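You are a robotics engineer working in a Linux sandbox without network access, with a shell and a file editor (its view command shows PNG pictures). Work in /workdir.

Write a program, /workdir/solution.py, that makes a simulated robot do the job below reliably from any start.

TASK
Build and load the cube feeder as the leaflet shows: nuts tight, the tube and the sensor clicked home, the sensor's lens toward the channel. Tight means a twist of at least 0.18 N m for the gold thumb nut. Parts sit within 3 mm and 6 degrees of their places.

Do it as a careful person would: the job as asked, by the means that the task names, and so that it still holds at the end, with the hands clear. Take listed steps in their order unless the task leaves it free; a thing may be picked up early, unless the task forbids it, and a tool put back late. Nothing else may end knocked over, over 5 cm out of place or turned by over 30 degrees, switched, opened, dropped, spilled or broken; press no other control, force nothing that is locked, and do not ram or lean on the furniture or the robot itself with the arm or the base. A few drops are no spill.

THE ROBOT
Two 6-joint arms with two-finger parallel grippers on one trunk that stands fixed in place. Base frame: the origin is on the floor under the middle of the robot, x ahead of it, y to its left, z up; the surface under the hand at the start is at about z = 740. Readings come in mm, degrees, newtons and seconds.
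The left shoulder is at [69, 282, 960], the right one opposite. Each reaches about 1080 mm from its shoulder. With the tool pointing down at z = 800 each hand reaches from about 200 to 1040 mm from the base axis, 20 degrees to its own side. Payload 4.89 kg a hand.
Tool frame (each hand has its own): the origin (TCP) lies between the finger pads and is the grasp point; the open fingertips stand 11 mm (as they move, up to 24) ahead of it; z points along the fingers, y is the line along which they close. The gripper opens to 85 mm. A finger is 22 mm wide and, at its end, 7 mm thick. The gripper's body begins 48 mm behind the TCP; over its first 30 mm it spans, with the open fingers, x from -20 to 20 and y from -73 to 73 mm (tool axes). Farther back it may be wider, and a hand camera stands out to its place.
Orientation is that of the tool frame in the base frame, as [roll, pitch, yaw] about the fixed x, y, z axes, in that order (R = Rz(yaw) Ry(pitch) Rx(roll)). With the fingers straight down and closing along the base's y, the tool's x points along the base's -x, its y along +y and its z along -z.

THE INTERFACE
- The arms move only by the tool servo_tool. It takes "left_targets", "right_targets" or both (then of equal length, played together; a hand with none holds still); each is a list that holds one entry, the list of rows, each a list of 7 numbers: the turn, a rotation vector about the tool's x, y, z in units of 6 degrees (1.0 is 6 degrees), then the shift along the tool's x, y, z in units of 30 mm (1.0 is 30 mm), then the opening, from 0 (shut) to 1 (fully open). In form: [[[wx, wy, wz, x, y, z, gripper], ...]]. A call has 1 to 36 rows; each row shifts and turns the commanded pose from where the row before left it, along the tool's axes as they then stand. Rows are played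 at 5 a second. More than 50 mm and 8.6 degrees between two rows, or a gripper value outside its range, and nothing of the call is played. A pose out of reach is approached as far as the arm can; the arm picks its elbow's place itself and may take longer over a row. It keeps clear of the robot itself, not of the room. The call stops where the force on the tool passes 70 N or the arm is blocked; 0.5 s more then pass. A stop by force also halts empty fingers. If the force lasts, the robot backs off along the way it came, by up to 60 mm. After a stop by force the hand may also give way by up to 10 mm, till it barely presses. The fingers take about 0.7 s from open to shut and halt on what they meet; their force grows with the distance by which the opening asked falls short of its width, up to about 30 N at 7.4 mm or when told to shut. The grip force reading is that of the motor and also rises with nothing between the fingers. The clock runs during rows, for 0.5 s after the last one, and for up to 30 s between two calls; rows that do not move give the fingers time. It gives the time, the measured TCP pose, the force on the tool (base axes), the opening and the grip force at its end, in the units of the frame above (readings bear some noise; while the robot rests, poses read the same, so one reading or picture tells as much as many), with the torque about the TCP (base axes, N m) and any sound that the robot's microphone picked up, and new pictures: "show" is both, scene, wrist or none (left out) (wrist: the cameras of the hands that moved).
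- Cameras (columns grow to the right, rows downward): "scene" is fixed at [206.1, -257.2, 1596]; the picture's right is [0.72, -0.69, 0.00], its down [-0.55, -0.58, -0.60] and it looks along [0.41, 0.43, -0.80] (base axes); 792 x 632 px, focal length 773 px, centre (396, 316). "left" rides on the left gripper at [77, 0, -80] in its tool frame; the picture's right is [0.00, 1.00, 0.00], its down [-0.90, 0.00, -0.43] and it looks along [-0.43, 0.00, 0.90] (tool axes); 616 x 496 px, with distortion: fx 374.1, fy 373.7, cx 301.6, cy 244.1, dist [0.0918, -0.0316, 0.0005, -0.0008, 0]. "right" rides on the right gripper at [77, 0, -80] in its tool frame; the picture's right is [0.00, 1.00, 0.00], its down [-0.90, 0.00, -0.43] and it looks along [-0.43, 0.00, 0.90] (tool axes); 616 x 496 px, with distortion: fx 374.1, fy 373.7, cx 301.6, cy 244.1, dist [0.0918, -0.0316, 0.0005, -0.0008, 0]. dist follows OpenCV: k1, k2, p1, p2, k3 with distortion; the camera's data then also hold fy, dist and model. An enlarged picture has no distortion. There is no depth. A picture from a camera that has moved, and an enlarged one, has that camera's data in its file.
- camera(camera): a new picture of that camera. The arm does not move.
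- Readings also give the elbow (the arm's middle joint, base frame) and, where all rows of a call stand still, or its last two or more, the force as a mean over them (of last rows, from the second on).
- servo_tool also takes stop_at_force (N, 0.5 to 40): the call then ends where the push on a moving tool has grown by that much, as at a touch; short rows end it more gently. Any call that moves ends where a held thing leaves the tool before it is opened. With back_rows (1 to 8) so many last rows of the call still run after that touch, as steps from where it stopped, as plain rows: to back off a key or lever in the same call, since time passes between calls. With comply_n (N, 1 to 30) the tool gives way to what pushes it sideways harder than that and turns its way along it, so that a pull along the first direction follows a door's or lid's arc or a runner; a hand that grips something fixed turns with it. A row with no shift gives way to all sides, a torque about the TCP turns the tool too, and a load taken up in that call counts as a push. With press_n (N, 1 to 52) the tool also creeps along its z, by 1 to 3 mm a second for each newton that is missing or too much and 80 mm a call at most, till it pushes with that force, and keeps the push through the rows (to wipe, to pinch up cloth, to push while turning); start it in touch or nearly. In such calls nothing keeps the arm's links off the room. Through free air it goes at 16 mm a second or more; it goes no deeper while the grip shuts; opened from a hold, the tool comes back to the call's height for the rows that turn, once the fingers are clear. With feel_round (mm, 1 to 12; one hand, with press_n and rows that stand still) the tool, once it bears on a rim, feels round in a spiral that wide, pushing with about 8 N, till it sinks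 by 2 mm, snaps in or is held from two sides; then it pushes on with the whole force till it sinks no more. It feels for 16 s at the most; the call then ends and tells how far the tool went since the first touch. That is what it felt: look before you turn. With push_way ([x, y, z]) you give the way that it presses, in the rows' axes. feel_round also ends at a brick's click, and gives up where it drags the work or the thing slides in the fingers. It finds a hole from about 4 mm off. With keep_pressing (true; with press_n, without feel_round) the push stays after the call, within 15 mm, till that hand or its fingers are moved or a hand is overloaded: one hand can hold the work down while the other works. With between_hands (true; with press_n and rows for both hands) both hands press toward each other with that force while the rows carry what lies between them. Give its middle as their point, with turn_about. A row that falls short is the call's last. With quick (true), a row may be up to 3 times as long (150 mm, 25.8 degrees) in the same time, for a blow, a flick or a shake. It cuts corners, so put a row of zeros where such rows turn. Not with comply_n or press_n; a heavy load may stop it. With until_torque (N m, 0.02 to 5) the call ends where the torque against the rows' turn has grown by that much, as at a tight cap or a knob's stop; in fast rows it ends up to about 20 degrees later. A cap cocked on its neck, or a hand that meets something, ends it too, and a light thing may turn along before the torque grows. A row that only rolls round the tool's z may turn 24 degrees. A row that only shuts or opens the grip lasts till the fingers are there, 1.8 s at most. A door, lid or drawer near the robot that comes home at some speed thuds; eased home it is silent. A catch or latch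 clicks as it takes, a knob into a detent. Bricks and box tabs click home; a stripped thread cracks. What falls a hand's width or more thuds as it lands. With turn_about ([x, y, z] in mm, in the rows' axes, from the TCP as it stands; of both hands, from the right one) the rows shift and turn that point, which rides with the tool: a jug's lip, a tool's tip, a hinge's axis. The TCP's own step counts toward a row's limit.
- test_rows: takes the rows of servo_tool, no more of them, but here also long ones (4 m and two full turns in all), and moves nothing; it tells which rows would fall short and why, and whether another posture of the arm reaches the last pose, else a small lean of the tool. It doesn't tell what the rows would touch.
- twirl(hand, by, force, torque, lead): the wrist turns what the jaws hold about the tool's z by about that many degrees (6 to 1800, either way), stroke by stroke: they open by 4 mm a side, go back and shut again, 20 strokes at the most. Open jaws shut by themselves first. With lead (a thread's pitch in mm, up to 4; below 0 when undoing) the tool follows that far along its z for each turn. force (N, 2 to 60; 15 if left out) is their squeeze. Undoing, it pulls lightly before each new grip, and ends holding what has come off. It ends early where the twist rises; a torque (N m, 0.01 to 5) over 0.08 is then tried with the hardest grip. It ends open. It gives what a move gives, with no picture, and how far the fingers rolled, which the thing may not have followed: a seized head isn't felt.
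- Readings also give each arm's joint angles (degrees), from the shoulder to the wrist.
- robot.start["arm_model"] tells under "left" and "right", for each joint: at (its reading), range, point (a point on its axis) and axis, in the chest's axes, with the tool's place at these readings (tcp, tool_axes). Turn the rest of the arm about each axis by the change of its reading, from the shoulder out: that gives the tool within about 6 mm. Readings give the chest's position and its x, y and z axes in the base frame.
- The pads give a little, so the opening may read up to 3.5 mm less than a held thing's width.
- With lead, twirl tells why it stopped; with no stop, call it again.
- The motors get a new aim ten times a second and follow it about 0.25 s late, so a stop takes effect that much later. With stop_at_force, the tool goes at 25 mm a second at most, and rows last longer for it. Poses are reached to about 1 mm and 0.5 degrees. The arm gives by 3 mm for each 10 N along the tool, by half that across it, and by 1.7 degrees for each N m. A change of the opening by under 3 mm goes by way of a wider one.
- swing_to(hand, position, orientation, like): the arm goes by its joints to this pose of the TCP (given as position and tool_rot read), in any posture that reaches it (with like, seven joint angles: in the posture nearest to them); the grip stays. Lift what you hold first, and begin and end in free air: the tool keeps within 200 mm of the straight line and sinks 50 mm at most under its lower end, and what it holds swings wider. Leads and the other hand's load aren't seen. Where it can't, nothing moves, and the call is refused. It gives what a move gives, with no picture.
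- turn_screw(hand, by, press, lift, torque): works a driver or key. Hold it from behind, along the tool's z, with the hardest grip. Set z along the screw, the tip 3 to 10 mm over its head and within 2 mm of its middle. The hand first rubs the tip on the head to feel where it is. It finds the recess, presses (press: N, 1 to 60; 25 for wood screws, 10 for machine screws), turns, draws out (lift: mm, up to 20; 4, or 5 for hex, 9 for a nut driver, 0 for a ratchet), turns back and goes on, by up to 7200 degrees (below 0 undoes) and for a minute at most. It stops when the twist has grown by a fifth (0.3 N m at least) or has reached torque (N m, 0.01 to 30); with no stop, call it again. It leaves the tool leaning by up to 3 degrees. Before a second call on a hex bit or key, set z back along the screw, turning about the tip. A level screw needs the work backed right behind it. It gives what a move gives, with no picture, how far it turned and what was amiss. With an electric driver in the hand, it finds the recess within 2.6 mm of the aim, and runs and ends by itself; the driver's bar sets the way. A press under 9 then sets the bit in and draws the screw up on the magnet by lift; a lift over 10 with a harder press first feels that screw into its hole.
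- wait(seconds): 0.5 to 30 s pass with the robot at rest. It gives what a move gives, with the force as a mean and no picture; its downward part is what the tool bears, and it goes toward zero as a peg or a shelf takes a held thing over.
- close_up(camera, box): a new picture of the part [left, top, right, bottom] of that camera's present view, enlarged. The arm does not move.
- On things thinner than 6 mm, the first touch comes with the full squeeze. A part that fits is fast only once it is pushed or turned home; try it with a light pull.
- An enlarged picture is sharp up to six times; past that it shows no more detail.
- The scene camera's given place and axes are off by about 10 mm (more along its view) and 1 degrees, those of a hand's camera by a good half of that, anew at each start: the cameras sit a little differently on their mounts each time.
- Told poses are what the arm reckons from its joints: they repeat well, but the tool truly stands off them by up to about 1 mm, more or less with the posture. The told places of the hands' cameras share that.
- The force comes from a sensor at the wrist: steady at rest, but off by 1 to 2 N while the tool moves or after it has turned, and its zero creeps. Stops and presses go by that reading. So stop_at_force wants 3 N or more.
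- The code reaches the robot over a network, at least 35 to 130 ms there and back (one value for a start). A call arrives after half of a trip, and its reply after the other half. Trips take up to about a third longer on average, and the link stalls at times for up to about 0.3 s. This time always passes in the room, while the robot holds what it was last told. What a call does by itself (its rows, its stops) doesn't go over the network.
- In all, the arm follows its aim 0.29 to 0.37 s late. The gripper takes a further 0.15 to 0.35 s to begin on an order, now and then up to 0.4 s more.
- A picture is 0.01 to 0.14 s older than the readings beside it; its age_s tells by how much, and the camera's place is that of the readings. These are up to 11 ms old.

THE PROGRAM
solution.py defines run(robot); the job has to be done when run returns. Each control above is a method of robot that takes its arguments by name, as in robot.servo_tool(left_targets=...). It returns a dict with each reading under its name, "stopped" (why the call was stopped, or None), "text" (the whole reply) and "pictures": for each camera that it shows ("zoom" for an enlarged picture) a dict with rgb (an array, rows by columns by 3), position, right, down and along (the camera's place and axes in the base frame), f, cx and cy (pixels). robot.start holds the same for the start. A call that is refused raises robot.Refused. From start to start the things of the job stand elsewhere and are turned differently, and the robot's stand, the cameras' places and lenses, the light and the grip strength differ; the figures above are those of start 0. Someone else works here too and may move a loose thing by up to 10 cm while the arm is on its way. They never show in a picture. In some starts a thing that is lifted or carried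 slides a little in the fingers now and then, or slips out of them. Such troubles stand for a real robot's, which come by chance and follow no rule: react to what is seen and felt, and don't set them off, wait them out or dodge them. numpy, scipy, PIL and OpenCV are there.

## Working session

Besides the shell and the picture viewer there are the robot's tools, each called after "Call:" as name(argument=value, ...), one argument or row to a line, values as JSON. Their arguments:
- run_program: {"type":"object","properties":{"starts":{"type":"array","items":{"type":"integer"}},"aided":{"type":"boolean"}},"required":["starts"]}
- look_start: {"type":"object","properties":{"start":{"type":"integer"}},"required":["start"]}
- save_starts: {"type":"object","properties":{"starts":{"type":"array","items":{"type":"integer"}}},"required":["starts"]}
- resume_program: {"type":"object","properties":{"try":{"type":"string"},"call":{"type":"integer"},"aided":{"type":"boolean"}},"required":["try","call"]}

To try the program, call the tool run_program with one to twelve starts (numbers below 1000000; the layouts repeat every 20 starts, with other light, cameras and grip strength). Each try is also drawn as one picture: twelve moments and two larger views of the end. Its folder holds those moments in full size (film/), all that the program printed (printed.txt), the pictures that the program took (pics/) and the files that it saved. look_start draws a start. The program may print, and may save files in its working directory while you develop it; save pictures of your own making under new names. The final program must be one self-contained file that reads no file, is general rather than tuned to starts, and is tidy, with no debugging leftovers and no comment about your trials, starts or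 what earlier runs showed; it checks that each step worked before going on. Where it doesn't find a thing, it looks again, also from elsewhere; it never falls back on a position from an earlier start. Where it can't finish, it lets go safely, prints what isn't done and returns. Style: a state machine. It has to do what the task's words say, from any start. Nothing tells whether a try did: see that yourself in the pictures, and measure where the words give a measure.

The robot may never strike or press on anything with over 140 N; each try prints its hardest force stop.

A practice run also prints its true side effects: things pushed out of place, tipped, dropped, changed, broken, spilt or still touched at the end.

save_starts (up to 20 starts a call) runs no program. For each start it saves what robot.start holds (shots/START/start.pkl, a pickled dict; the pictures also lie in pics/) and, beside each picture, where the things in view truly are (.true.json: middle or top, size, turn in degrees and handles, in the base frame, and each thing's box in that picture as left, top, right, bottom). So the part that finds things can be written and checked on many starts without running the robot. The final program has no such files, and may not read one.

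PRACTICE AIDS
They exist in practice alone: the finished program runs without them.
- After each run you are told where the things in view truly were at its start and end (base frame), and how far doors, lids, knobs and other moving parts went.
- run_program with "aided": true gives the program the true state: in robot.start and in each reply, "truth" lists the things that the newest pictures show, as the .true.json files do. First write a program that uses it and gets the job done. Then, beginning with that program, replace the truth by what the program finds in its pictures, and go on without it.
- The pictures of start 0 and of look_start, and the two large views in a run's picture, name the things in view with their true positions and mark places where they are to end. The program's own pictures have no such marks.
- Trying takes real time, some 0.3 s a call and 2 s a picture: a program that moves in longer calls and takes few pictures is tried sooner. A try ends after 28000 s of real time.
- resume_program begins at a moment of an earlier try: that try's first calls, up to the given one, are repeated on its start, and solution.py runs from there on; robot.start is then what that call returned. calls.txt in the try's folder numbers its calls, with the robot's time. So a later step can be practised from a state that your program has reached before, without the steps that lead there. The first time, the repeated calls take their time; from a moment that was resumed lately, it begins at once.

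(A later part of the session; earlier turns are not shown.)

View /workdir/pics/a.png

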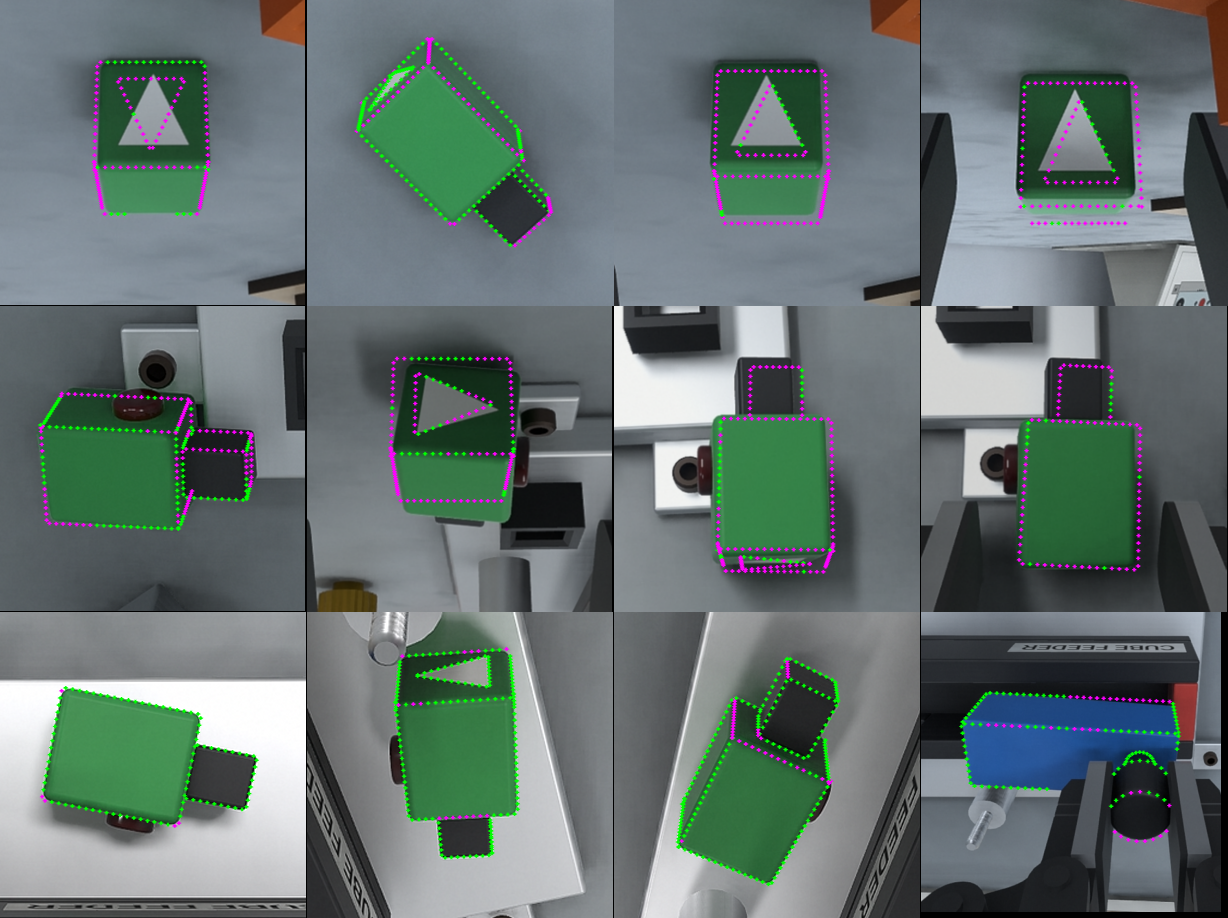

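```bash
cd /workdir && ls && wc -l src/* && cat src/a_geom.py src/b_shape.py src/c_parts.py
```

```text
dev
pics
runs
shots
solution.py
src
src_v1
src_v2
start0
   91 src/a_geom.py
  149 src/b_shape.py
  160 src/c_parts.py
  216 src/d_view.py
  230 src/e_find.py
   53 src/f_hand.py
  193 src/g_arm.py
  160 src/h_bench.py
  541 src/i_job.py
 1793 total
import copy
import itertools
from collections import Counter
from dataclasses import dataclass
from enum import Enum, auto
from functools import cached_property, lru_cache

import cv2
import numpy as np
from scipy.optimize import least_squares
from scipy.spatial.transform import Rotation


# ---------------------------------------------------------------- poses
# Lengths are in mm and angles in degrees; a pose is a 4 x 4 matrix.

def shift(x=0.0, y=0.0, z=0.0):
    pose = np.eye(4)
    pose[:3, 3] = x, y, z
    return pose


def turn(x=0.0, y=0.0, z=0.0):
    """The pose that turns by a rotation vector."""
    pose = np.eye(4)
    pose[:3, :3] = cv2.Rodrigues(np.radians(np.array([x, y, z], float)))[0]
    return pose


def inverse(pose):
    back = np.eye(4)
    back[:3, :3] = pose[:3, :3].T
    back[:3, 3] = -pose[:3, 3] @ pose[:3, :3]
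    return back


def apply(pose, points):
    return np.asarray(points, float) @ pose[:3, :3].T + pose[:3, 3]


def position(pose):
    return pose[:3, 3].copy()


def moved_to(pose, point):
    return shift(*(np.asarray(point) - pose[:3, 3])) @ pose


def rotation_vector(pose):
    return Rotation.from_matrix(pose[:3, :3]).as_rotvec(degrees=True)


def angle_between(first, second):
    cosine = (np.sum(first[:3, :3] * second[:3, :3]) - 1) / 2
    return float(np.degrees(np.arccos(np.clip(cosine, -1, 1))))


def distance_between(first, second):
    return float(np.linalg.norm(first[:3, 3] - second[:3, 3]))


def near(first, second, distance, angle):
    return distance_between(first, second) < distance and angle_between(first, second) < angle


def heading(pose):
    return float(np.degrees(np.arctan2(pose[1, 0], pose[0, 0])))


def lean(pose):
    """The angle between a pose's z axis and the upward vertical."""
    return float(np.degrees(np.arccos(np.clip(pose[2, 2], -1, 1))))


def nudged(pose, change, pivot=(0, 0, 0)):
    """The pose shifted and turned (six numbers, outer axes) about one of its own points."""
    centre = apply(pose, pivot)
    return shift(*(centre + change[:3])) @ turn(*change[3:]) @ shift(*-centre) @ pose


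def wrapped(angle):
    return (angle + 180) % 360 - 180


def unit(vectors):
    return vectors / (np.linalg.norm(vectors, axis=-1, keepdims=True) + 1e-12)


POINTING_DOWN = turn(y=180)     # the tool, fingers down, its camera on the robot's side


# ---------------------------------------------------------------- shapes

def rectangle(x0, x1, y0, y1):
    return np.array([[x0, y0], [x1, y0], [x1, y1], [x0, y1]], float)


def square(side, x=0.0, y=0.0):
    return rectangle(x - side / 2, x + side / 2, y - side / 2, y + side / 2)


def circle(diameter, x=0.0, y=0.0):
    angles = np.linspace(0, 2 * np.pi, 23, endpoint=False)      # a prime number, out of step with any knurl
    return np.column_stack([x + diameter / 2 * np.cos(angles), y + diameter / 2 * np.sin(angles)])


@dataclass
class Block:
    """A convex solid: normals @ point <= offsets holds inside it."""
    corners: np.ndarray
    normals: np.ndarray
    offsets: np.ndarray
    painted: bool


class Shape:
    """A rigid thing as convex blocks and as points along its edges.

    Painted blocks bear the colour by which the thing is found.
    """

    def __init__(self, spacing):
        self.spacing = spacing
        self.blocks = []
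        self._edges = []

    def edge(self, start, end, face, other_face, rounding=0.0, smooth=False):
        """An edge between two faces; a smooth one shows only in the outline."""
        count = max(1, int(np.linalg.norm(end - start) / self.spacing + 0.37))
        for share in (np.arange(count) + 0.5) / count:
            self._edges.append([*(start + share * (end - start)), *unit(end - start),
                                *face, *other_face, smooth, rounding])

    @staticmethod
    def _sides(outline):
        runs = np.roll(outline, -1, axis=0) - outline
        return unit(np.column_stack([runs[:, 1], -runs[:, 0], np.zeros(len(runs))]))

    def loop(self, outline, z, facing=1, walls=False, rounding=0.0):
        """A level outline that faces up or down: a mark, a hole's rim or, with walls, a solid's."""
        corners = np.column_stack([outline, np.full(len(outline), z)])
        level = (0, 0, facing)
        for start, end, side in zip(corners, np.roll(corners, -1, axis=0), self._sides(outline)):
            self.edge(start, end, level, side if walls else level, rounding)
        return self

    def block(self, outline, z0, z1, painted=False):
        """A solid whose edges are not looked for."""
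        sides = self._sides(outline)
        corners = np.array([[x, y, z] for z in (z0, z1) for x, y in outline])
        offsets = np.array([*np.sum(sides[:, :2] * outline, axis=1), z1, -z0])
        self.blocks.append(Block(corners, np.vstack([sides, [0, 0, 1], [0, 0, -1]]), offsets, painted))
        return self

    def walls(self, outline, z0, z1, foot=True, rounding=0.0):
        """The edges of an upright solid."""
        sides, smooth = self._sides(outline), len(outline) > 8
        for (x, y), side, before in zip(outline, sides, np.roll(sides, 1, axis=0)):
            self.edge(np.array([x, y, z0]), np.array([x, y, z1]), side, before, 0.0 if smooth else rounding, smooth)
        if foot:
            self.loop(outline, z0, -1, True, rounding)
        return self.loop(outline, z1, 1, True, rounding)

    def prism(self, outline, z0, z1, painted=False, foot=True, rounding=0.0):
        return self.block(outline, z0, z1, painted).walls(outline, z0, z1, foot, rounding)

    def ring(self, outer, inner, z0, z1, painted=False):
        """A rectangular solid with a rectangular hole through it."""
        (x0, y0), (x1, y1), (u0, v0), (u1, v1) = outer[0], outer[2], inner[0], inner[2]
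        for wall in ((x0, x1, y0, v0), (x0, x1, v1, y1), (x0, u0, y0, y1), (u1, x1, y0, y1)):
            self.block(rectangle(*wall), z0, z1, painted)
        return self.walls(outer, z0, z1)

    def join(self, other, pose):
        axes = pose[:3, :3].T
        for block in other.blocks:
            normals = block.normals @ axes
            self.blocks.append(Block(apply(pose, block.corners), normals,
                                     block.offsets + normals @ pose[:3, 3], block.painted))
        if other._edges:
            table = other.table
            self._edges += np.column_stack([apply(pose, table[:, :3]), table[:, 3:6] @ axes, table[:, 6:9] @ axes,
                                            table[:, 9:12] @ axes, table[:, 12:]]).tolist()
        return self

    @cached_property
    def table(self):
        """One row for each edge point: place, direction, two face normals, smoothness, rounding."""
        return np.array(self._edges, float)

    @cached_property
    def corners(self):
        return np.vstack([block.corners for block in self.blocks])

    @cached_property
    def middle(self):
        return (self.corners.min(axis=0) + self.corners.max(axis=0)) / 2

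    @cached_property
    def radius(self):
        return float(np.linalg.norm(self.corners - self.middle, axis=1).max())

    def entries(self, eye, sights, grown=0.0):
        """For each block, at what multiple of each line of sight it is entered (all in the shape's frame)."""
        found = []
        for block in self.blocks:
            rate = sights @ block.normals.T + 1e-12
            crossing = (block.offsets + grown - block.normals @ eye) / rate
            enter = np.where(rate < 0, crossing, 0).max(axis=1, initial=0)
            leave = np.where(rate > 0, crossing, np.inf).min(axis=1)
            found.append(np.where(enter < leave, enter, np.inf))
        return np.array(found)

    def hides(self, points, eye, grown=-0.15):
        return self.entries(eye, points - eye, grown).min(axis=0) < 1

    def seen_from(self, eye):
        """The rows of the edge points that show from a point in the shape's frame."""
        table = self.table
        sight = eye - table[:, :3]
        first = np.sum(sight * table[:, 6:9], axis=1) > 0
        second = np.sum(sight * table[:, 9:12], axis=1) > 0
        rows = np.flatnonzero(np.where(table[:, 12] > 0, first != second, first | second))
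        return rows[~self.hides(table[rows, :3], eye)]

    def rounded(self, rows, eye):
        """Where these edge points appear to be, given that the edges are rounded off."""
        table = self.table[rows]
        first, second, sight = table[:, 6:9], table[:, 9:12], eye - table[:, :3]
        grazed = unit(np.cross(table[:, 3:6], sight))
        grazed *= np.sign(np.sum(grazed * (first + second), axis=1, keepdims=True))
        outline = np.sum(sight * first, axis=1) * np.sum(sight * second, axis=1) < 0
        bulge = np.where(outline[:, None], grazed, unit(first + second))
        return table[:, :3] + table[:, 13:] * (bulge - first - second)

    def gaps(self, points):
        """How far each point (in the shape's frame) is from it, at the least."""
        return np.min([(points @ block.normals.T - block.offsets).max(axis=1) for block in self.blocks], axis=0)


# ---------------------------------------------------------------- the kit
# A part's origin is the middle of its foot. The feeder's x runs along the channel to the outlet.

def feeder_shape():
    shape = Shape(5).prism(rectangle(-104.3, 104.3, -74.3, 74.3), 0, 10.4, foot=False, rounding=0.9)
    channel = rectangle(-98, 99.7, -23.9, 23.9)
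    shape.block(channel, 10.4, 18).loop(channel, 10.4, -1, walls=True)
    shape.prism(rectangle(-98, -88.3, -13.9, 13.9), 18, 44.3, painted=True)
    shape.ring(square(21, 74.85, 47.87), square(12.6, 74.85, 47.87), 10.4, 22)
    arrow = np.array([(42.5, -3), (70, -3), (70, -9), (87.3, 0), (70, 9), (70, 3), (42.5, 3)])
    shape.loop(arrow - (0, 48.1), 10.4)
    for side in (-1, 1):
        wall = sorted((13.9 * side, 23.9 * side))
        shape.prism(rectangle(-98, 29.85, *wall), 18, 44.3, foot=False)
        shape.prism(rectangle(29.85, 99.7, *wall), 18, 25.3, foot=False)
        shape.prism(circle(18, 0, 56 * side), 10.4, 44.9, foot=False)
        shape.prism(circle(6, 0, 56 * side), 44.9, 63.8, foot=False)
        for end in (-1, 1):
            shape.prism(square(18, 113.7 * end, 50 * side), 0, 3.6, foot=False, rounding=0.9)
    return shape


def leaflet_shape():
    """The sheet leans back from the middle of its lower edge, along y; the wall stands behind it."""
    shape = Shape(8).join(Shape(8).prism(rectangle(-210, 210, 0, 303), -2, 0, painted=True, foot=False), SHEET)
    return shape.block(rectangle(-900, 900, 195, 250), 0, 900)


def pusher_shape():
    shape = Shape(2.5).prism(rectangle(-35, 35, -12.5, 12.5), 0, 24, painted=True, rounding=0.5)
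    return shape.prism(circle(9.5, -23), 24, 35).prism(circle(18, -23), 35, 49.5)


def sensor_shape():
    shape = Shape(1.5).prism(square(11.6), 0, 14).prism(rectangle(-11, 11, -12, 12), 14, 44, painted=True, rounding=2.3)
    triangle = np.array([(0, -8.3), (6.85, 7.3), (-6.85, 7.3)])
    shape.loop(triangle, 44.1).block(triangle, 44, 44.1)
    return shape.join(Shape(1.5).block(circle(11), 0, 2.2), shift(0, -12, 23.5) @ turn(x=90))


def bridge_shape():
    shape = Shape(3).ring(rectangle(-25, 25, -70, 70), square(27.5), 0, 8, painted=True)
    shape.ring(square(44.2), square(34.6), 8, 22, painted=True).loop(square(38.1), 22)
    return shape.loop(square(27.5), 0).loop(circle(7.75, 0, 56), 8).loop(circle(7.75, 0, -56), 8)


def nut_shape():
    return Shape(2).prism(circle(14), 0, 5, painted=True).prism(circle(25.5), 5, 15, painted=True).loop(circle(6.6), 15)


def tube_shape():
    return Shape(3).ring(square(34.2), square(27.5), 0, 62, painted=True).loop(square(27.5), 0)


def cube_shape():
    return Shape(2).prism(square(25), 0, 25, painted=True, rounding=0.8)


def weight_shape():
    shape = Shape(2).prism(square(25), 0, 18, rounding=0.8).prism(circle(8), 18, 28, painted=True)
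    return shape.prism(circle(16), 28, 44.5, painted=True, rounding=1)


def stand_shape():
    return Shape(3).prism(square(50), 0, 5, painted=True).ring(square(21), square(12.6), 5, 17, painted=True)


SHEET = shift(z=1.5) @ turn(x=61)
UPRIGHT = (np.eye(4),)
UPSIDE_DOWN = (turn(x=180),)
SIDEWAYS = (turn(x=90), turn(x=-90), turn(y=90), turn(y=-90))


@dataclass(frozen=True)
class Handle:
    """A place where a part can be gripped, its width there, and the jaws' turn about the part's z."""
    point: tuple
    width: float
    twist: int


def handles(point, width, twists):
    return tuple(Handle(point, width, twist) for twist in twists)


@dataclass(frozen=True, eq=False)
class Kind:
    name: str
    shape: Shape
    colour: str
    symmetry: int               # the turn about its z that leaves it the same
    rests: tuple = UPRIGHT      # the ways it may lie
    handles: tuple = ()
    count: int = 1
    alike: tuple = UPRIGHT      # the ways up in which it is the same

    def right_way_up(self, pose):
        """Of the poses that look like this one, the most upright."""
        return min((pose @ shift(*self.shape.middle) @ way @ shift(*-self.shape.middle) for way in self.alike), key=lean)

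    def turned_like(self, pose, other):
        """A pose of this kind, turned as its symmetry allows so as to be nearest to another."""
        twist = heading(inverse(pose) @ other)
        return pose @ turn(z=round(twist / self.symmetry) * self.symmetry)


ROUND = 1
QUARTERS = (0, 90, 180, 270)

FEEDER = Kind("feeder", feeder_shape(), "red", 360)
LEAFLET = Kind("leaflet", leaflet_shape(), "cream", 360)
STAND = Kind("sensor stand", stand_shape(), "tan", 90)
PUSHER = Kind("pusher", pusher_shape(), "blue", 360, UPRIGHT + SIDEWAYS,
              handles((-23, 0, 42), 18, range(90, 271, 30)))
SENSOR = Kind("sensor", sensor_shape(), "green", 360, UPRIGHT + SIDEWAYS + UPSIDE_DOWN,
              handles((0, 0, 31), 22, (90, 270)) + handles((0, 0, 39), 24, (0, 180)))
BRIDGE = Kind("bridge", bridge_shape(), "orange", 180, UPRIGHT, handles((0, 0, 20), 44.2, QUARTERS))
NUT = Kind("nut", nut_shape(), "gold", ROUND, UPRIGHT + SIDEWAYS[:1] + UPSIDE_DOWN,
           handles((0, 0, 13.5), 25.5, range(0, 360, 30)), count=2)
TUBE = Kind("tube", tube_shape(), "glass", 90, UPRIGHT + SIDEWAYS[:1], handles((0, 0, 44), 34.2, QUARTERS),
            alike=UPRIGHT + UPSIDE_DOWN)
CUBES = [Kind(f"{name} cube", cube_shape(), colour, 90, UPRIGHT, handles((0, 0, 21), 25, QUARTERS),
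              alike=UPRIGHT + SIDEWAYS + UPSIDE_DOWN)
         for name, colour in (("purple", "purple"), ("white", "cream"), ("pink", "pink"))]
WEIGHT = Kind("weight", weight_shape(), "black", 90, UPRIGHT + SIDEWAYS[:1],
              handles((0, 0, 36), 16, range(0, 360, 45)))
LOOSE_KINDS = [PUSHER, SENSOR, BRIDGE, NUT, STAND, TUBE, *CUBES, WEIGHT]


class Joint(Enum):
    LAID = auto()
    CLICKED = auto()
    SCREWED = auto()
    DROPPED = auto()


@dataclass(frozen=True)
class Step:
    """One step of the leaflet. The seat, and the rim that the part passes first, are in the frame of its base."""
    title: str
    kind: Kind
    joint: Joint
    base: Kind
    seat: tuple
    rim: float


STEPS = [
    Step("pusher in the channel", PUSHER, Joint.LAID, FEEDER, (-50.2, 0, 18), 44.5),
    Step("sensor clicked into its socket", SENSOR, Joint.CLICKED, FEEDER, (74.85, 47.87, 10), 22),
    Step("bridge on the studs", BRIDGE, Joint.LAID, FEEDER, (0, 0, 45), 65),
    Step("first nut tight", NUT, Joint.SCREWED, FEEDER, (0, -56, 53), 65),
    Step("second nut tight", NUT, Joint.SCREWED, FEEDER, (0, 56, 53), 65),
    Step("tube clicked into the bridge", TUBE, Joint.CLICKED, BRIDGE, (0, 0, 8), 22),
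    *(Step(f"{cube.name} in the tube", cube, Joint.DROPPED, BRIDGE, (0, 0, 25 * layer - 27), 70)
      for layer, cube in enumerate(CUBES)),
    Step("weight on the cubes", WEIGHT, Joint.LAID, BRIDGE, (0, 0, 47.3), 70),
]
```

```bash
cd /workdir && cat src/d_view.py src/e_find.py
```

```text
# ---------------------------------------------------------------- pictures

CONTRAST = np.array([[1 / 3, 1.0, 0.5], [1 / 3, 0.0, -1.0], [1 / 3, -1.0, 0.5]], np.float32)
EDGE_CONTRAST = 3.0
COLOURS = {     # hue and its tolerance, saturation range, brightness range; the table is a grey of 1
    "red": (3, 8, 0.45, 1, 0.3, 9),
    "orange": (20, 9, 0.55, 1, 0.2, 9),
    "tan": (31, 7, 0.25, 0.55, 0.3, 9),
    "gold": (43, 10, 0.5, 1, 0.2, 9),
    "cream": (47, 28, 0.04, 0.25, 0.45, 9),
    "green": (128, 22, 0.25, 1, 0.2, 9),
    "glass": (205, 22, 0.05, 0.38, 0.45, 9),
    "blue": (215, 12, 0.4, 1, 0.2, 9),
    "purple": (270, 18, 0.25, 1, 0.2, 9),
    "pink": (338, 13, 0.22, 0.7, 0.3, 9),
    "black": (0, 180, 0, 0.4, 0, 0.5),
    "vivid": (0, 180, 0.45, 1, 0.3, 9),
}


class View:
    """One picture and the pose of its camera. tint is the table's colour in that camera."""

    def __init__(self, rgb, focal, centre, lens, pose, tint):
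        self.rgb, self.focal, self.centre, self.lens, self.pose, self.tint = rgb, focal, centre, lens, pose, tint
        self.size = np.array(rgb.shape[1::-1])
        self.screens = []       # (shape, pose in the camera's frame) of what may hide things

    def about(self, point, radius, resolution):
        """The part of the picture about a point, at so many pixels per mm."""
        middle, half, scale = self.project(point), radius * self.scale_at(point), resolution / self.scale_at(point)
        low = np.clip(np.rint(middle - half), 0, self.size - 8).astype(int)
        high = np.clip(np.rint(middle + half), low + 8, self.size).astype(int)
        rgb = cv2.resize(self.rgb[low[1]:high[1], low[0]:high[0]], None, fx=scale, fy=scale,
                         interpolation=cv2.INTER_AREA if scale < 1 else cv2.INTER_CUBIC)
        view = View(rgb, self.focal * scale, (self.centre - low + 0.5) * scale - 0.5, self.lens, self.pose, self.tint)
        view.screens = self.screens
        return view

    def pixels(self, points):
        """Where points in the camera's frame show."""
        flat = points[..., :2] / np.maximum(points[..., 2:], 1.0)
        if self.lens is not None:
            k1, k2, p1, p2, k3 = self.lens
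            x, y = flat[..., 0], flat[..., 1]
            r2 = np.minimum(x * x + y * y, 1.5)
            gain = 1 + r2 * (k1 + r2 * (k2 + r2 * k3))
            flat = np.stack([x * gain + 2 * p1 * x * y + p2 * (r2 + 2 * x * x),
                             y * gain + 2 * p2 * x * y + p1 * (r2 + 2 * y * y)], axis=-1)
        return flat * self.focal + self.centre

    def project(self, points):
        return self.pixels(apply(inverse(self.pose), points))

    def rays(self, pixels):
        """Directions of sight in the base frame."""
        flat = (np.asarray(pixels, float).reshape(-1, 2) - self.centre) / self.focal
        if self.lens is not None:
            flat = cv2.undistortPoints(flat[:, None], np.eye(3), self.lens)[:, 0]
        return unit(np.column_stack([flat, np.ones(len(flat))])) @ self.pose[:3, :3].T

    def on_level(self, pixels, z):
        """The points at height z that show at these pixels."""
        rays = self.rays(pixels)
        return self.pose[:3, 3] + rays * ((z - self.pose[2, 3]) / np.minimum(rays[:, 2:], -1e-3))

    def inside(self, pixels, border=0):
        return np.all((pixels >= border) & (pixels <= self.size - 1 - border), axis=-1)

    def scale_at(self, point):
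        """Pixels per mm at a point."""
        return self.focal[0] / max(apply(inverse(self.pose), point)[2], 1.0)

    def behind(self, solids):
        """The same view, aware that these (shape, pose) may hide things."""
        view = copy.copy(self)
        view.screens = self.screens + [(shape, inverse(self.pose) @ pose) for shape, pose in solids]
        return view

    def screened(self, points):
        """Which points (in the camera's frame) lie behind a screen."""
        hidden = np.zeros(len(points), bool)
        for shape, pose in self.screens:
            back = inverse(pose)
            hidden |= shape.hides(apply(back, points), back[:3, 3], grown=0.8)
        return hidden

    def shows(self, points):
        """Which points (in the base frame) are in plain view."""
        return self.inside(self.project(points)) & ~self.screened(apply(inverse(self.pose), points))

    def edge_points(self, shape, relative):
        """The edge points that show of a shape at a camera-frame pose, their pixels and their normals."""
        eye = inverse(relative)[:3, 3]
        rows = shape.seen_from(eye)
        own = shape.rounded(rows, eye)
        points = apply(relative, own)
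        pixels = self.pixels(points)
        along = self.pixels(points + 0.1 * shape.table[rows, 3:6] @ relative[:3, :3].T) - pixels
        end_on = np.linalg.norm(along, axis=1) < 0.02 * self.focal[0] / np.maximum(points[:, 2], 1.0)
        keep = self.inside(pixels, 3) & ~end_on & (points[:, 2] > 10) & ~self.screened(points)
        self.rows = rows[keep]  #DEV
        return own[keep], pixels[keep], unit(along[keep, ::-1] * (1, -1))

    def sample(self, image, pixels):
        flat = pixels.reshape(len(pixels), -1, 2).astype(np.float32)
        values = cv2.remap(image, flat[..., 0], flat[..., 1], cv2.INTER_LINEAR, borderMode=cv2.BORDER_REPLICATE)
        return values.reshape(pixels.shape[:-1] + image.shape[2:])

    @cached_property
    def smooth(self):
        return cv2.GaussianBlur(self.rgb, (0, 0), 0.9)

    @cached_property
    def tones(self):
        tones = cv2.cvtColor(np.maximum(cv2.GaussianBlur(self.rgb, (0, 0), 1.2), 1) / self.tint, cv2.COLOR_RGB2HSV)
        return cv2.split(tones)

    def coloured(self, colour):
        """Which pixels bear a colour."""
        hue, saturation, brightness = self.tones
        middle, tolerance, palest, deepest, darkest, lightest = COLOURS[colour]
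        found = ((np.abs(wrapped(hue - middle)) <= tolerance) & (saturation >= palest) & (saturation <= deepest)
                 & (brightness >= darkest) & (brightness <= lightest))
        if colour == "cream":
            found |= (self.smooth.max(axis=2) > 240) & (saturation <= deepest)
        return found

    def changed_since(self, earlier, level):
        """Which pixels differ from those of an earlier picture from about the same place."""
        marks = self.size * rectangle(0.2, 0.8, 0.2, 0.7)
        warp = cv2.getPerspectiveTransform(np.float32(earlier.project(self.on_level(marks, level))), np.float32(marks))
        old = cv2.warpPerspective(earlier.smooth, warp, self.size, borderMode=cv2.BORDER_REPLICATE)
        old *= np.median((self.smooth + 1) / (old + 1), axis=(0, 1))
        excess = np.maximum(self.smooth - cv2.dilate(old, None), cv2.erode(old, None) - self.smooth)
        return np.any(excess > 5 + 0.04 * old, axis=2)

    @cached_property
    def edge_maps(self):
        """For eight directions of the normal, how clearly an edge runs near each pixel (0 to 1)."""
        soft = cv2.transform(cv2.GaussianBlur(self.rgb, (0, 0), 1.3), CONTRAST.T)
        dx, dy = cv2.Sobel(soft, -1, 1, 0, scale=0.25), cv2.Sobel(soft, -1, 0, 1, scale=0.25)
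        xx, xy, yy = (cv2.transform(product, np.ones((1, 3))) for product in (dx * dx, dx * dy, dy * dy))
        across = [np.sqrt(np.abs(float(np.cos(a) ** 2) * xx + float(np.sin(2 * a)) * xy + float(np.sin(a) ** 2) * yy))
                  for a in np.arange(8) * np.pi / 8]
        maps = []
        for index, slope in enumerate(across):
            crest = cv2.dilate(slope, np.ones((7, 7), np.uint8))
            maps.append(np.maximum(slope - 1.5 * across[index - 4], 0) / (crest + EDGE_CONTRAST))
        return np.array(maps)

    def best_slide(self, shape, relative, span):
        """The shift in the picture, up to span pixels, that best lays a shape on edges, and its merit."""
        _, pixels, normals = self.edge_points(shape, relative)
        if len(pixels) < 8:
            return np.zeros(2), 0.0
        every = len(pixels) // 200 + 1
        pixels, normals = np.rint(pixels[::every]).astype(int), normals[::every]
        directions = np.rint(np.arctan2(normals[:, 1], normals[:, 0]) * 8 / np.pi).astype(int) % 8
        steps = 2 * np.arange(-int(span / 2), int(span / 2) + 1)
        columns = np.clip(pixels[:, :1] + steps, 0, self.size[0] - 1)
        rows = np.clip(pixels[:, 1:] + steps, 0, self.size[1] - 1)
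        merits = self.edge_maps[directions[:, None, None], rows[:, :, None], columns[:, None]].mean(axis=0)
        row, column = np.unravel_index(merits.argmax(), merits.shape)
        return np.array([steps[column], steps[row]], float), float(merits[row, column])

    def find_edges(self, pixels, normals, reach):
        """For each point the offset along its normal to the likeliest edge, and that edge's contrast."""
        steps = np.arange(-int(reach) - 3, int(reach) + 4)
        tangents = normals[:, ::-1] * (1, -1)
        grid = (pixels[:, None, None] + steps[:, None, None] * normals[:, None, None]
                + np.arange(-3, 3.1, 1.5)[:, None] * tangents[:, None, None])
        profile = self.sample(self.smooth, grid).mean(axis=2)
        slope = np.linalg.norm((profile[:, 2:] - profile[:, :-2]) @ CONTRAST, axis=2)
        before, here, after = slope[:, :-2], slope[:, 1:-1], slope[:, 2:]
        peaks = (here >= before) & (here > after)
        merit = peaks * np.sqrt(here) * np.exp(-0.5 * (steps[2:-2] / (0.8 * reach)) ** 2)
        pick = np.arange(len(pixels)), merit.argmax(axis=1)
        bend = np.minimum(before[pick] - 2 * here[pick] + after[pick], -1e-6)
        offsets = steps[2:-2][pick[1]] + np.clip(0.5 * (before[pick] - after[pick]) / bend, -0.5, 0.5)
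        return offsets, here[pick] * peaks[pick]


def fit_edges(sights, spread, reaches=(8, 5, 3, 2)):
    """Finds the numbers that lay shapes' edges on those in pictures.

    Each sight is (view, shape, placing), where placing(numbers) is the shape's pose in the camera's
    frame. The numbers start at zero and are expected within about spread of it (zero holds one fixed).
    Returns the numbers and, for each sight, the share of its edge points that met an edge.
    """
    spread = np.asarray(spread, float)
    free = np.flatnonzero(spread)
    numbers = np.zeros(len(spread))
    for reach in reaches:
        slopes, offsets, contrasts = [], [], []
        for view, shape, placing in sights:
            points, pixels, normals = view.edge_points(shape, placing(numbers))
            offset, contrast = view.find_edges(pixels, normals, reach) if len(points) else (np.zeros(0),) * 2
            tried = [view.pixels(apply(placing(numbers + 0.01 * step), points)) for step in np.eye(len(spread))[free]]
            slopes.append(np.sum((np.array(tried) - pixels) * normals, axis=2).T / 0.01)
            offsets.append(offset)
            contrasts.append(contrast)
        slope, offset, contrast = np.vstack(slopes), np.concatenate(offsets), np.concatenate(contrasts)
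        trust = np.clip((contrast - 0.6 * EDGE_CONTRAST) / (2 * EDGE_CONTRAST), 0, 1)
        prior = 4 / spread[free] ** 2
        change = np.zeros(len(free))
        for scale in np.geomspace(reach, max(0.5, reach / 5), 6):
            weight = trust / (1 + ((offset - slope @ change) / scale) ** 2) ** 2 / max(1.0, scale) ** 2
            change = np.linalg.solve(slope.T * weight @ slope + np.diag(prior),
                                     slope.T @ (weight * offset) - prior * numbers[free])
        numbers[free] += change
    shares = [float(np.mean((np.abs(offset - slope @ change) < 1.5) & (contrast > EDGE_CONTRAST)))
              if len(offset) > 8 else 0.0 for slope, offset, contrast in zip(slopes, offsets, contrasts)]
    return numbers, shares


# ---------------------------------------------------------------- finding things

TABLE_HEIGHT = 740.0            # as told; the feeder's foot gives it exactly
LYING = (8, 8, 0, 0, 0, 8)      # how far a fit may shift and turn a thing that lies flat
STANDING = (2, 2, 1, 0, 0, 1)   # the same for a thing that is fixed
ASKEW = (8, 8, 12, 1, 1, 3)     # the same, as seen by a camera that is not yet calibrated
SLIDING = (0.5, 1, 4, 0, 0, 4)  # the same between the fingers, in the tool's axes
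SWINGING = (4, 1, 4, 0.5, 8, 4)
PROPPED = (3, 3, 3, 4, 4, 4)    # the same for a thing that rests on others
TUMBLED = (5, 5, 5, 10, 10, 10)


@dataclass(eq=False)
class Thing:
    kind: Kind
    pose: np.ndarray
    edges: float = 1.0          # the share of its edges that a picture bore out
    colour: float = 1.0         # how well its colour filled its outline there

    @property
    def solid(self):
        return self.kind.shape, self.pose

    @property
    def middle(self):
        return apply(self.pose, self.kind.shape.middle)

    @property
    def corners(self):
        return apply(self.pose, self.kind.shape.corners)

    @property
    def merit(self):
        return self.edges + 0.5 * self.colour

    @property
    def sure(self):
        return self.edges > 0.5 and self.colour > 0.3 and self.merit > 0.9

    @property
    def likely(self):
        """Enough where the thing is expected: a clear or pale one needn't stand out by its colour there."""
        return self.sure or self.edges > 0.7


def colour_overlap(view, kind, pose):
    """Overlap (0 to 1) between where a thing at this pose would show its colour and where that shows."""
    outline = view.project(apply(pose, np.vstack([block.corners for block in kind.shape.blocks if block.painted])))
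    low, high = outline.min(axis=0), outline.max(axis=0)
    pixels = low + (high - low) * np.array(list(itertools.product(np.linspace(-0.15, 1.15, 36), repeat=2)))
    pixels = np.rint(pixels[view.inside(pixels)]).astype(int)
    if len(pixels) < 20:
        return 0.0
    rays, eye = view.rays(pixels), position(view.pose)
    entries = kind.shape.entries(apply(inverse(pose), eye), rays @ pose[:3, :3])
    hit = np.isfinite(entries.min(axis=0))
    expected = hit & np.array([block.painted for block in kind.shape.blocks])[entries.argmin(axis=0)]
    reach = np.where(hit, entries.min(axis=0), 3000)
    plain = ~view.screened(rays @ view.pose[:3, :3] * reach[:, None])
    shown = view.coloured(kind.colour)[pixels[:, 1], pixels[:, 0]]
    vivid = hit & view.coloured("vivid")[pixels[:, 1], pixels[:, 0]]
    return np.sum(expected & shown & plain) / max(np.sum((expected | shown | vivid) & plain), 20)


def refit(views, kind, pose, spread=LYING, reach=2.5):
    """The thing as it shows near a pose; its edges are looked for within reach (mm) of where they are due."""
    pivot = kind.shape.middle
    widest = np.clip(reach * views[0].scale_at(apply(pose, pivot)), 3, 30)
    sights = [(view, kind.shape, lambda change, back=inverse(view.pose): back @ nudged(pose, change, pivot))
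              for view in views]
    numbers, edges = fit_edges(sights, spread, np.geomspace(widest, 2, 5))
    found = nudged(pose, numbers, pivot)
    return Thing(kind, found, np.mean(edges), np.mean([colour_overlap(view, kind, found) for view in views]))


def slid(view, kind, pose, span):
    """The pose shifted levelly, by up to span (mm), onto the edges that suit it best, and its merit."""
    middle = apply(pose, kind.shape.middle)
    slide, merit = view.best_slide(kind.shape, inverse(view.pose) @ pose, span * view.scale_at(middle))
    return merit, shift(*(view.on_level(view.project(middle) + slide, middle[2])[0] - middle)) @ pose


def best_match(view, kind, guesses, span, spread=LYING, kept=3):
    """The best fit of a kind, from rough guesses at its pose."""
    middle = np.mean([apply(pose, kind.shape.middle) for pose in guesses], axis=0)
    small = view.about(middle, 2 * kind.shape.radius + span, max(50 / kind.shape.radius, 1.0))
    ranked = sorted((slid(small, kind, pose, span) for pose in guesses), key=lambda entry: -entry[0])
    rough = [refit([small], kind, pose, spread) for _, pose in ranked[:kept]]
    return max((refit([view], kind, thing.pose, spread, reach=1) for thing in rough), key=lambda thing: thing.merit)


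def held_match(view, kind, tool, held):
    """The best fit of a part between the fingers, where it may have slid or swung since it lay at held."""
    relative, pivot = inverse(view.pose) @ tool, apply(inverse(held), (0, 0, 15))
    middle = apply(tool @ held, kind.shape.middle)
    scale = view.scale_at(middle)
    small = view.about(middle, 150, 2)

    def slid_along_pads(start):
        slide, merit = small.best_slide(kind.shape, relative @ start, 24)
        x, _, z = np.append(slide / 2, 0) @ relative[:3, :3]
        return merit, shift(x, 0, z) @ start

    def fitted(start, spread):
        numbers, (edges,) = fit_edges([(view, kind.shape, lambda change: relative @ nudged(start, change, pivot))],
                                      spread, np.geomspace(2 * scale, 2, 6))
        pose = tool @ nudged(start, numbers, pivot)
        return Thing(kind, pose, edges, colour_overlap(view, kind, pose))

    def likelihood(thing):
        slide = np.linalg.norm(apply(thing.pose, pivot) - apply(tool @ held, pivot))
        return thing.merit - 0.005 * (slide + angle_between(thing.pose, tool @ held))

    sunk = [shift(*-drop * tool[2, :3] * (1, 0, 1)) @ held for drop in (0, 3.5, 7)]
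    guesses = [nudged(start, np.array([0, 0, 0, 0, swing, 0]), pivot) for start in sunk[::2] for swing in range(-30, 31, 6)]
    ranked = sorted(map(slid_along_pads, guesses), key=lambda entry: -entry[0])
    straight = max((fitted(start, SLIDING) for start in sunk), key=likelihood)
    swung = max((fitted(start, SWINGING) for _, start in ranked[:4]), key=likelihood)
    held_match.last = straight, swung, likelihood(swung) - likelihood(straight)  #DEV
    clearly_swung = likelihood(swung) > likelihood(straight) + 0.12 and not near(swung.pose, straight.pose, 4, 4.5)
    return swung if clearly_swung else straight


def paint_of(kind):
    """The middle of a kind's painted blocks, and about how large an area they show."""
    corners = np.vstack([block.corners for block in kind.shape.blocks if block.painted])
    sides = np.sort(np.ptp(corners, axis=0))
    return (corners.min(axis=0) + corners.max(axis=0)) / 2, sides[1] * sides[2]


def blobs(mask):
    """The pixels of each patch of a mask."""
    mask = mask.astype(np.uint8)
    for way in (cv2.MORPH_CLOSE, cv2.MORPH_OPEN):
        mask = cv2.morphologyEx(mask, way, None)
    _, labels, stats, _ = cv2.connectedComponentsWithStats(mask)
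    return [np.argwhere(labels.T == label) for label in np.flatnonzero(stats[:, cv2.CC_STAT_AREA] > 20) if label]


def patches(view, kind, level):
    """Points where a patch of a kind's colour and size shows against a free level, likeliest first."""
    middle, area = paint_of(kind)
    found = []
    for pixels in blobs(view.coloured(kind.colour)):
        pixel = pixels.mean(axis=0)
        point = view.on_level(pixel, level + middle[2])[0]
        size = len(pixels) / view.scale_at(point) ** 2 / area
        whole = view.inside(pixel, kind.shape.radius * view.scale_at(point))
        if 0.12 < size < 3.5 and whole and view.shows(view.on_level(pixel, level + 2))[0]:
            found.append((abs(np.log(size)), point))
    return [point for _, point in sorted(found, key=lambda entry: entry[0])]


def turnings(kind, rest, step):
    """A way of lying, turned about the vertical in every way that makes a difference."""
    return [turn(z=angle) @ rest for angle in range(0, kind.symmetry if abs(rest[2, 2]) > 0.5 else 360, step)]


def resting(kind, rest):
    """The pose of a thing that lies in one of its ways on the level z = 0."""
    return shift(z=-apply(rest, kind.shape.corners)[:, 2].min()) @ rest


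def identify(view, kind, point, level):
    """The best account of a patch as a thing of this kind that rests on a level."""
    pixel, paint = view.project(point), paint_of(kind)[0]
    matches = []
    for rest in kind.rests:
        rest = shift(z=level) @ resting(kind, rest)
        place = view.on_level(pixel, apply(rest, paint)[2])[0]
        guesses = [moved_to(way, place) @ shift(*-paint)
                   for way in turnings(kind, rest, 5 if kind.shape.radius > 60 else 10)]
        matches.append(best_match(view, kind, guesses, span=8))
    return max(matches, key=lambda thing: thing.merit)


def locate(views, kind, point):
    """The best fit of a kind that lies anyhow near a point: matched in the first view, ranged by the others."""
    shape = kind.shape
    coarse, fine = ([view.about(point, 2 * shape.radius + 25, max(pixels / shape.radius, pixels / 50)) for view in views]
                    for pixels in (30, 60))

    def plainness(pose):
        return views[0].shows(apply(pose, (shape.corners + shape.middle) / 2)).mean()

    def support(pose):
        return sum(view.best_slide(shape, inverse(view.pose) @ pose, 2)[1] for view in coarse[1:]) * plainness(pose)

    def ranged(pose):
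        pose = refit(fine[:1], kind, pose, TUMBLED, reach=shape.radius / 8).pose
        sight = unit(apply(pose, shape.middle) - position(views[0].pose))
        return refit(fine, kind, max((shift(*sight * way) @ pose for way in range(-36, 37, 3)), key=support), TUMBLED)

    tilts = [turn(x, y) for x, y in itertools.product(range(-36, 37, 12), repeat=2) if np.hypot(x, y) < 45]
    guesses = [slid(coarse[0], kind, moved_to(tilt @ way, point) @ shift(*-shape.middle), shape.radius / 2 + 8)
               for rest in kind.rests for way in turnings(kind, rest, 12) for tilt in tilts]
    guesses.sort(key=lambda guess: -guess[0] * plainness(guess[1]))
    rough = sorted((ranged(pose) for _, pose in guesses[:40]), key=lambda thing: -thing.merit * plainness(thing.pose))
    return max((refit(views, kind, thing.pose, TUMBLED, reach=1) for thing in rough[:4]), key=lambda thing: thing.merit)


def foot_line(view, seat):
    """How far toward the outlet of its seat the first cube stands, by its foot on the floor; None if it doesn't show."""
    offsets = np.arange(-6, 12, 0.2)
    floor = apply(seat, [[(12.5 + x, y, 0) for y in range(-8, 9)] for x in offsets])
    _, green, blue = (view.sample(view.smooth, view.project(floor)).mean(axis=1) / view.tint).T
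    fall = (blue - green)[:-6] - (blue - green)[6:]
    return offsets[3 + fall.argmax()] if fall.max() > 0.04 else None


def find_leaflet(views, feeder):
    """The leaflet, which stands beyond the feeder and faces the robot; None if it doesn't show."""
    rim = [((x, 0, 0), (0, 10, 0)) for x in range(-200, 201, 20)]
    rim += [((210 * side, y, 0), (-10 * side, 0, 0)) for side in (-1, 1) for y in range(10, 200, 20)]
    places, inward = np.array(rim, float).transpose(1, 0, 2)
    feet = position(feeder) + list(itertools.product(range(90, 400, 10), range(-300, 301, 12), [0]))
    papers = [cv2.GaussianBlur(view.coloured(LEAFLET.colour).astype(np.float32), (0, 0), 3) for view in views]
    trials = []
    for angle in range(-120, -59, 4):
        merits = np.zeros(len(feet))
        for view, paper in zip(views, papers):
            within, without = (view.project(feet[:, None] + apply(turn(z=angle) @ SHEET, places + way * inward))
                               for way in (1, -1))
            merits += np.sum((view.sample(paper, within) - view.sample(paper, without)) * view.inside(without), axis=1)
        trials.append((merits.max(), shift(*feet[merits.argmax()]) @ turn(z=angle)))
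    merit, pose = max(trials, key=lambda trial: trial[0])
    print("leaflet merit", merit)  #DEV
    return refit(views, LEAFLET, pose, reach=6) if merit > 12 else None
```

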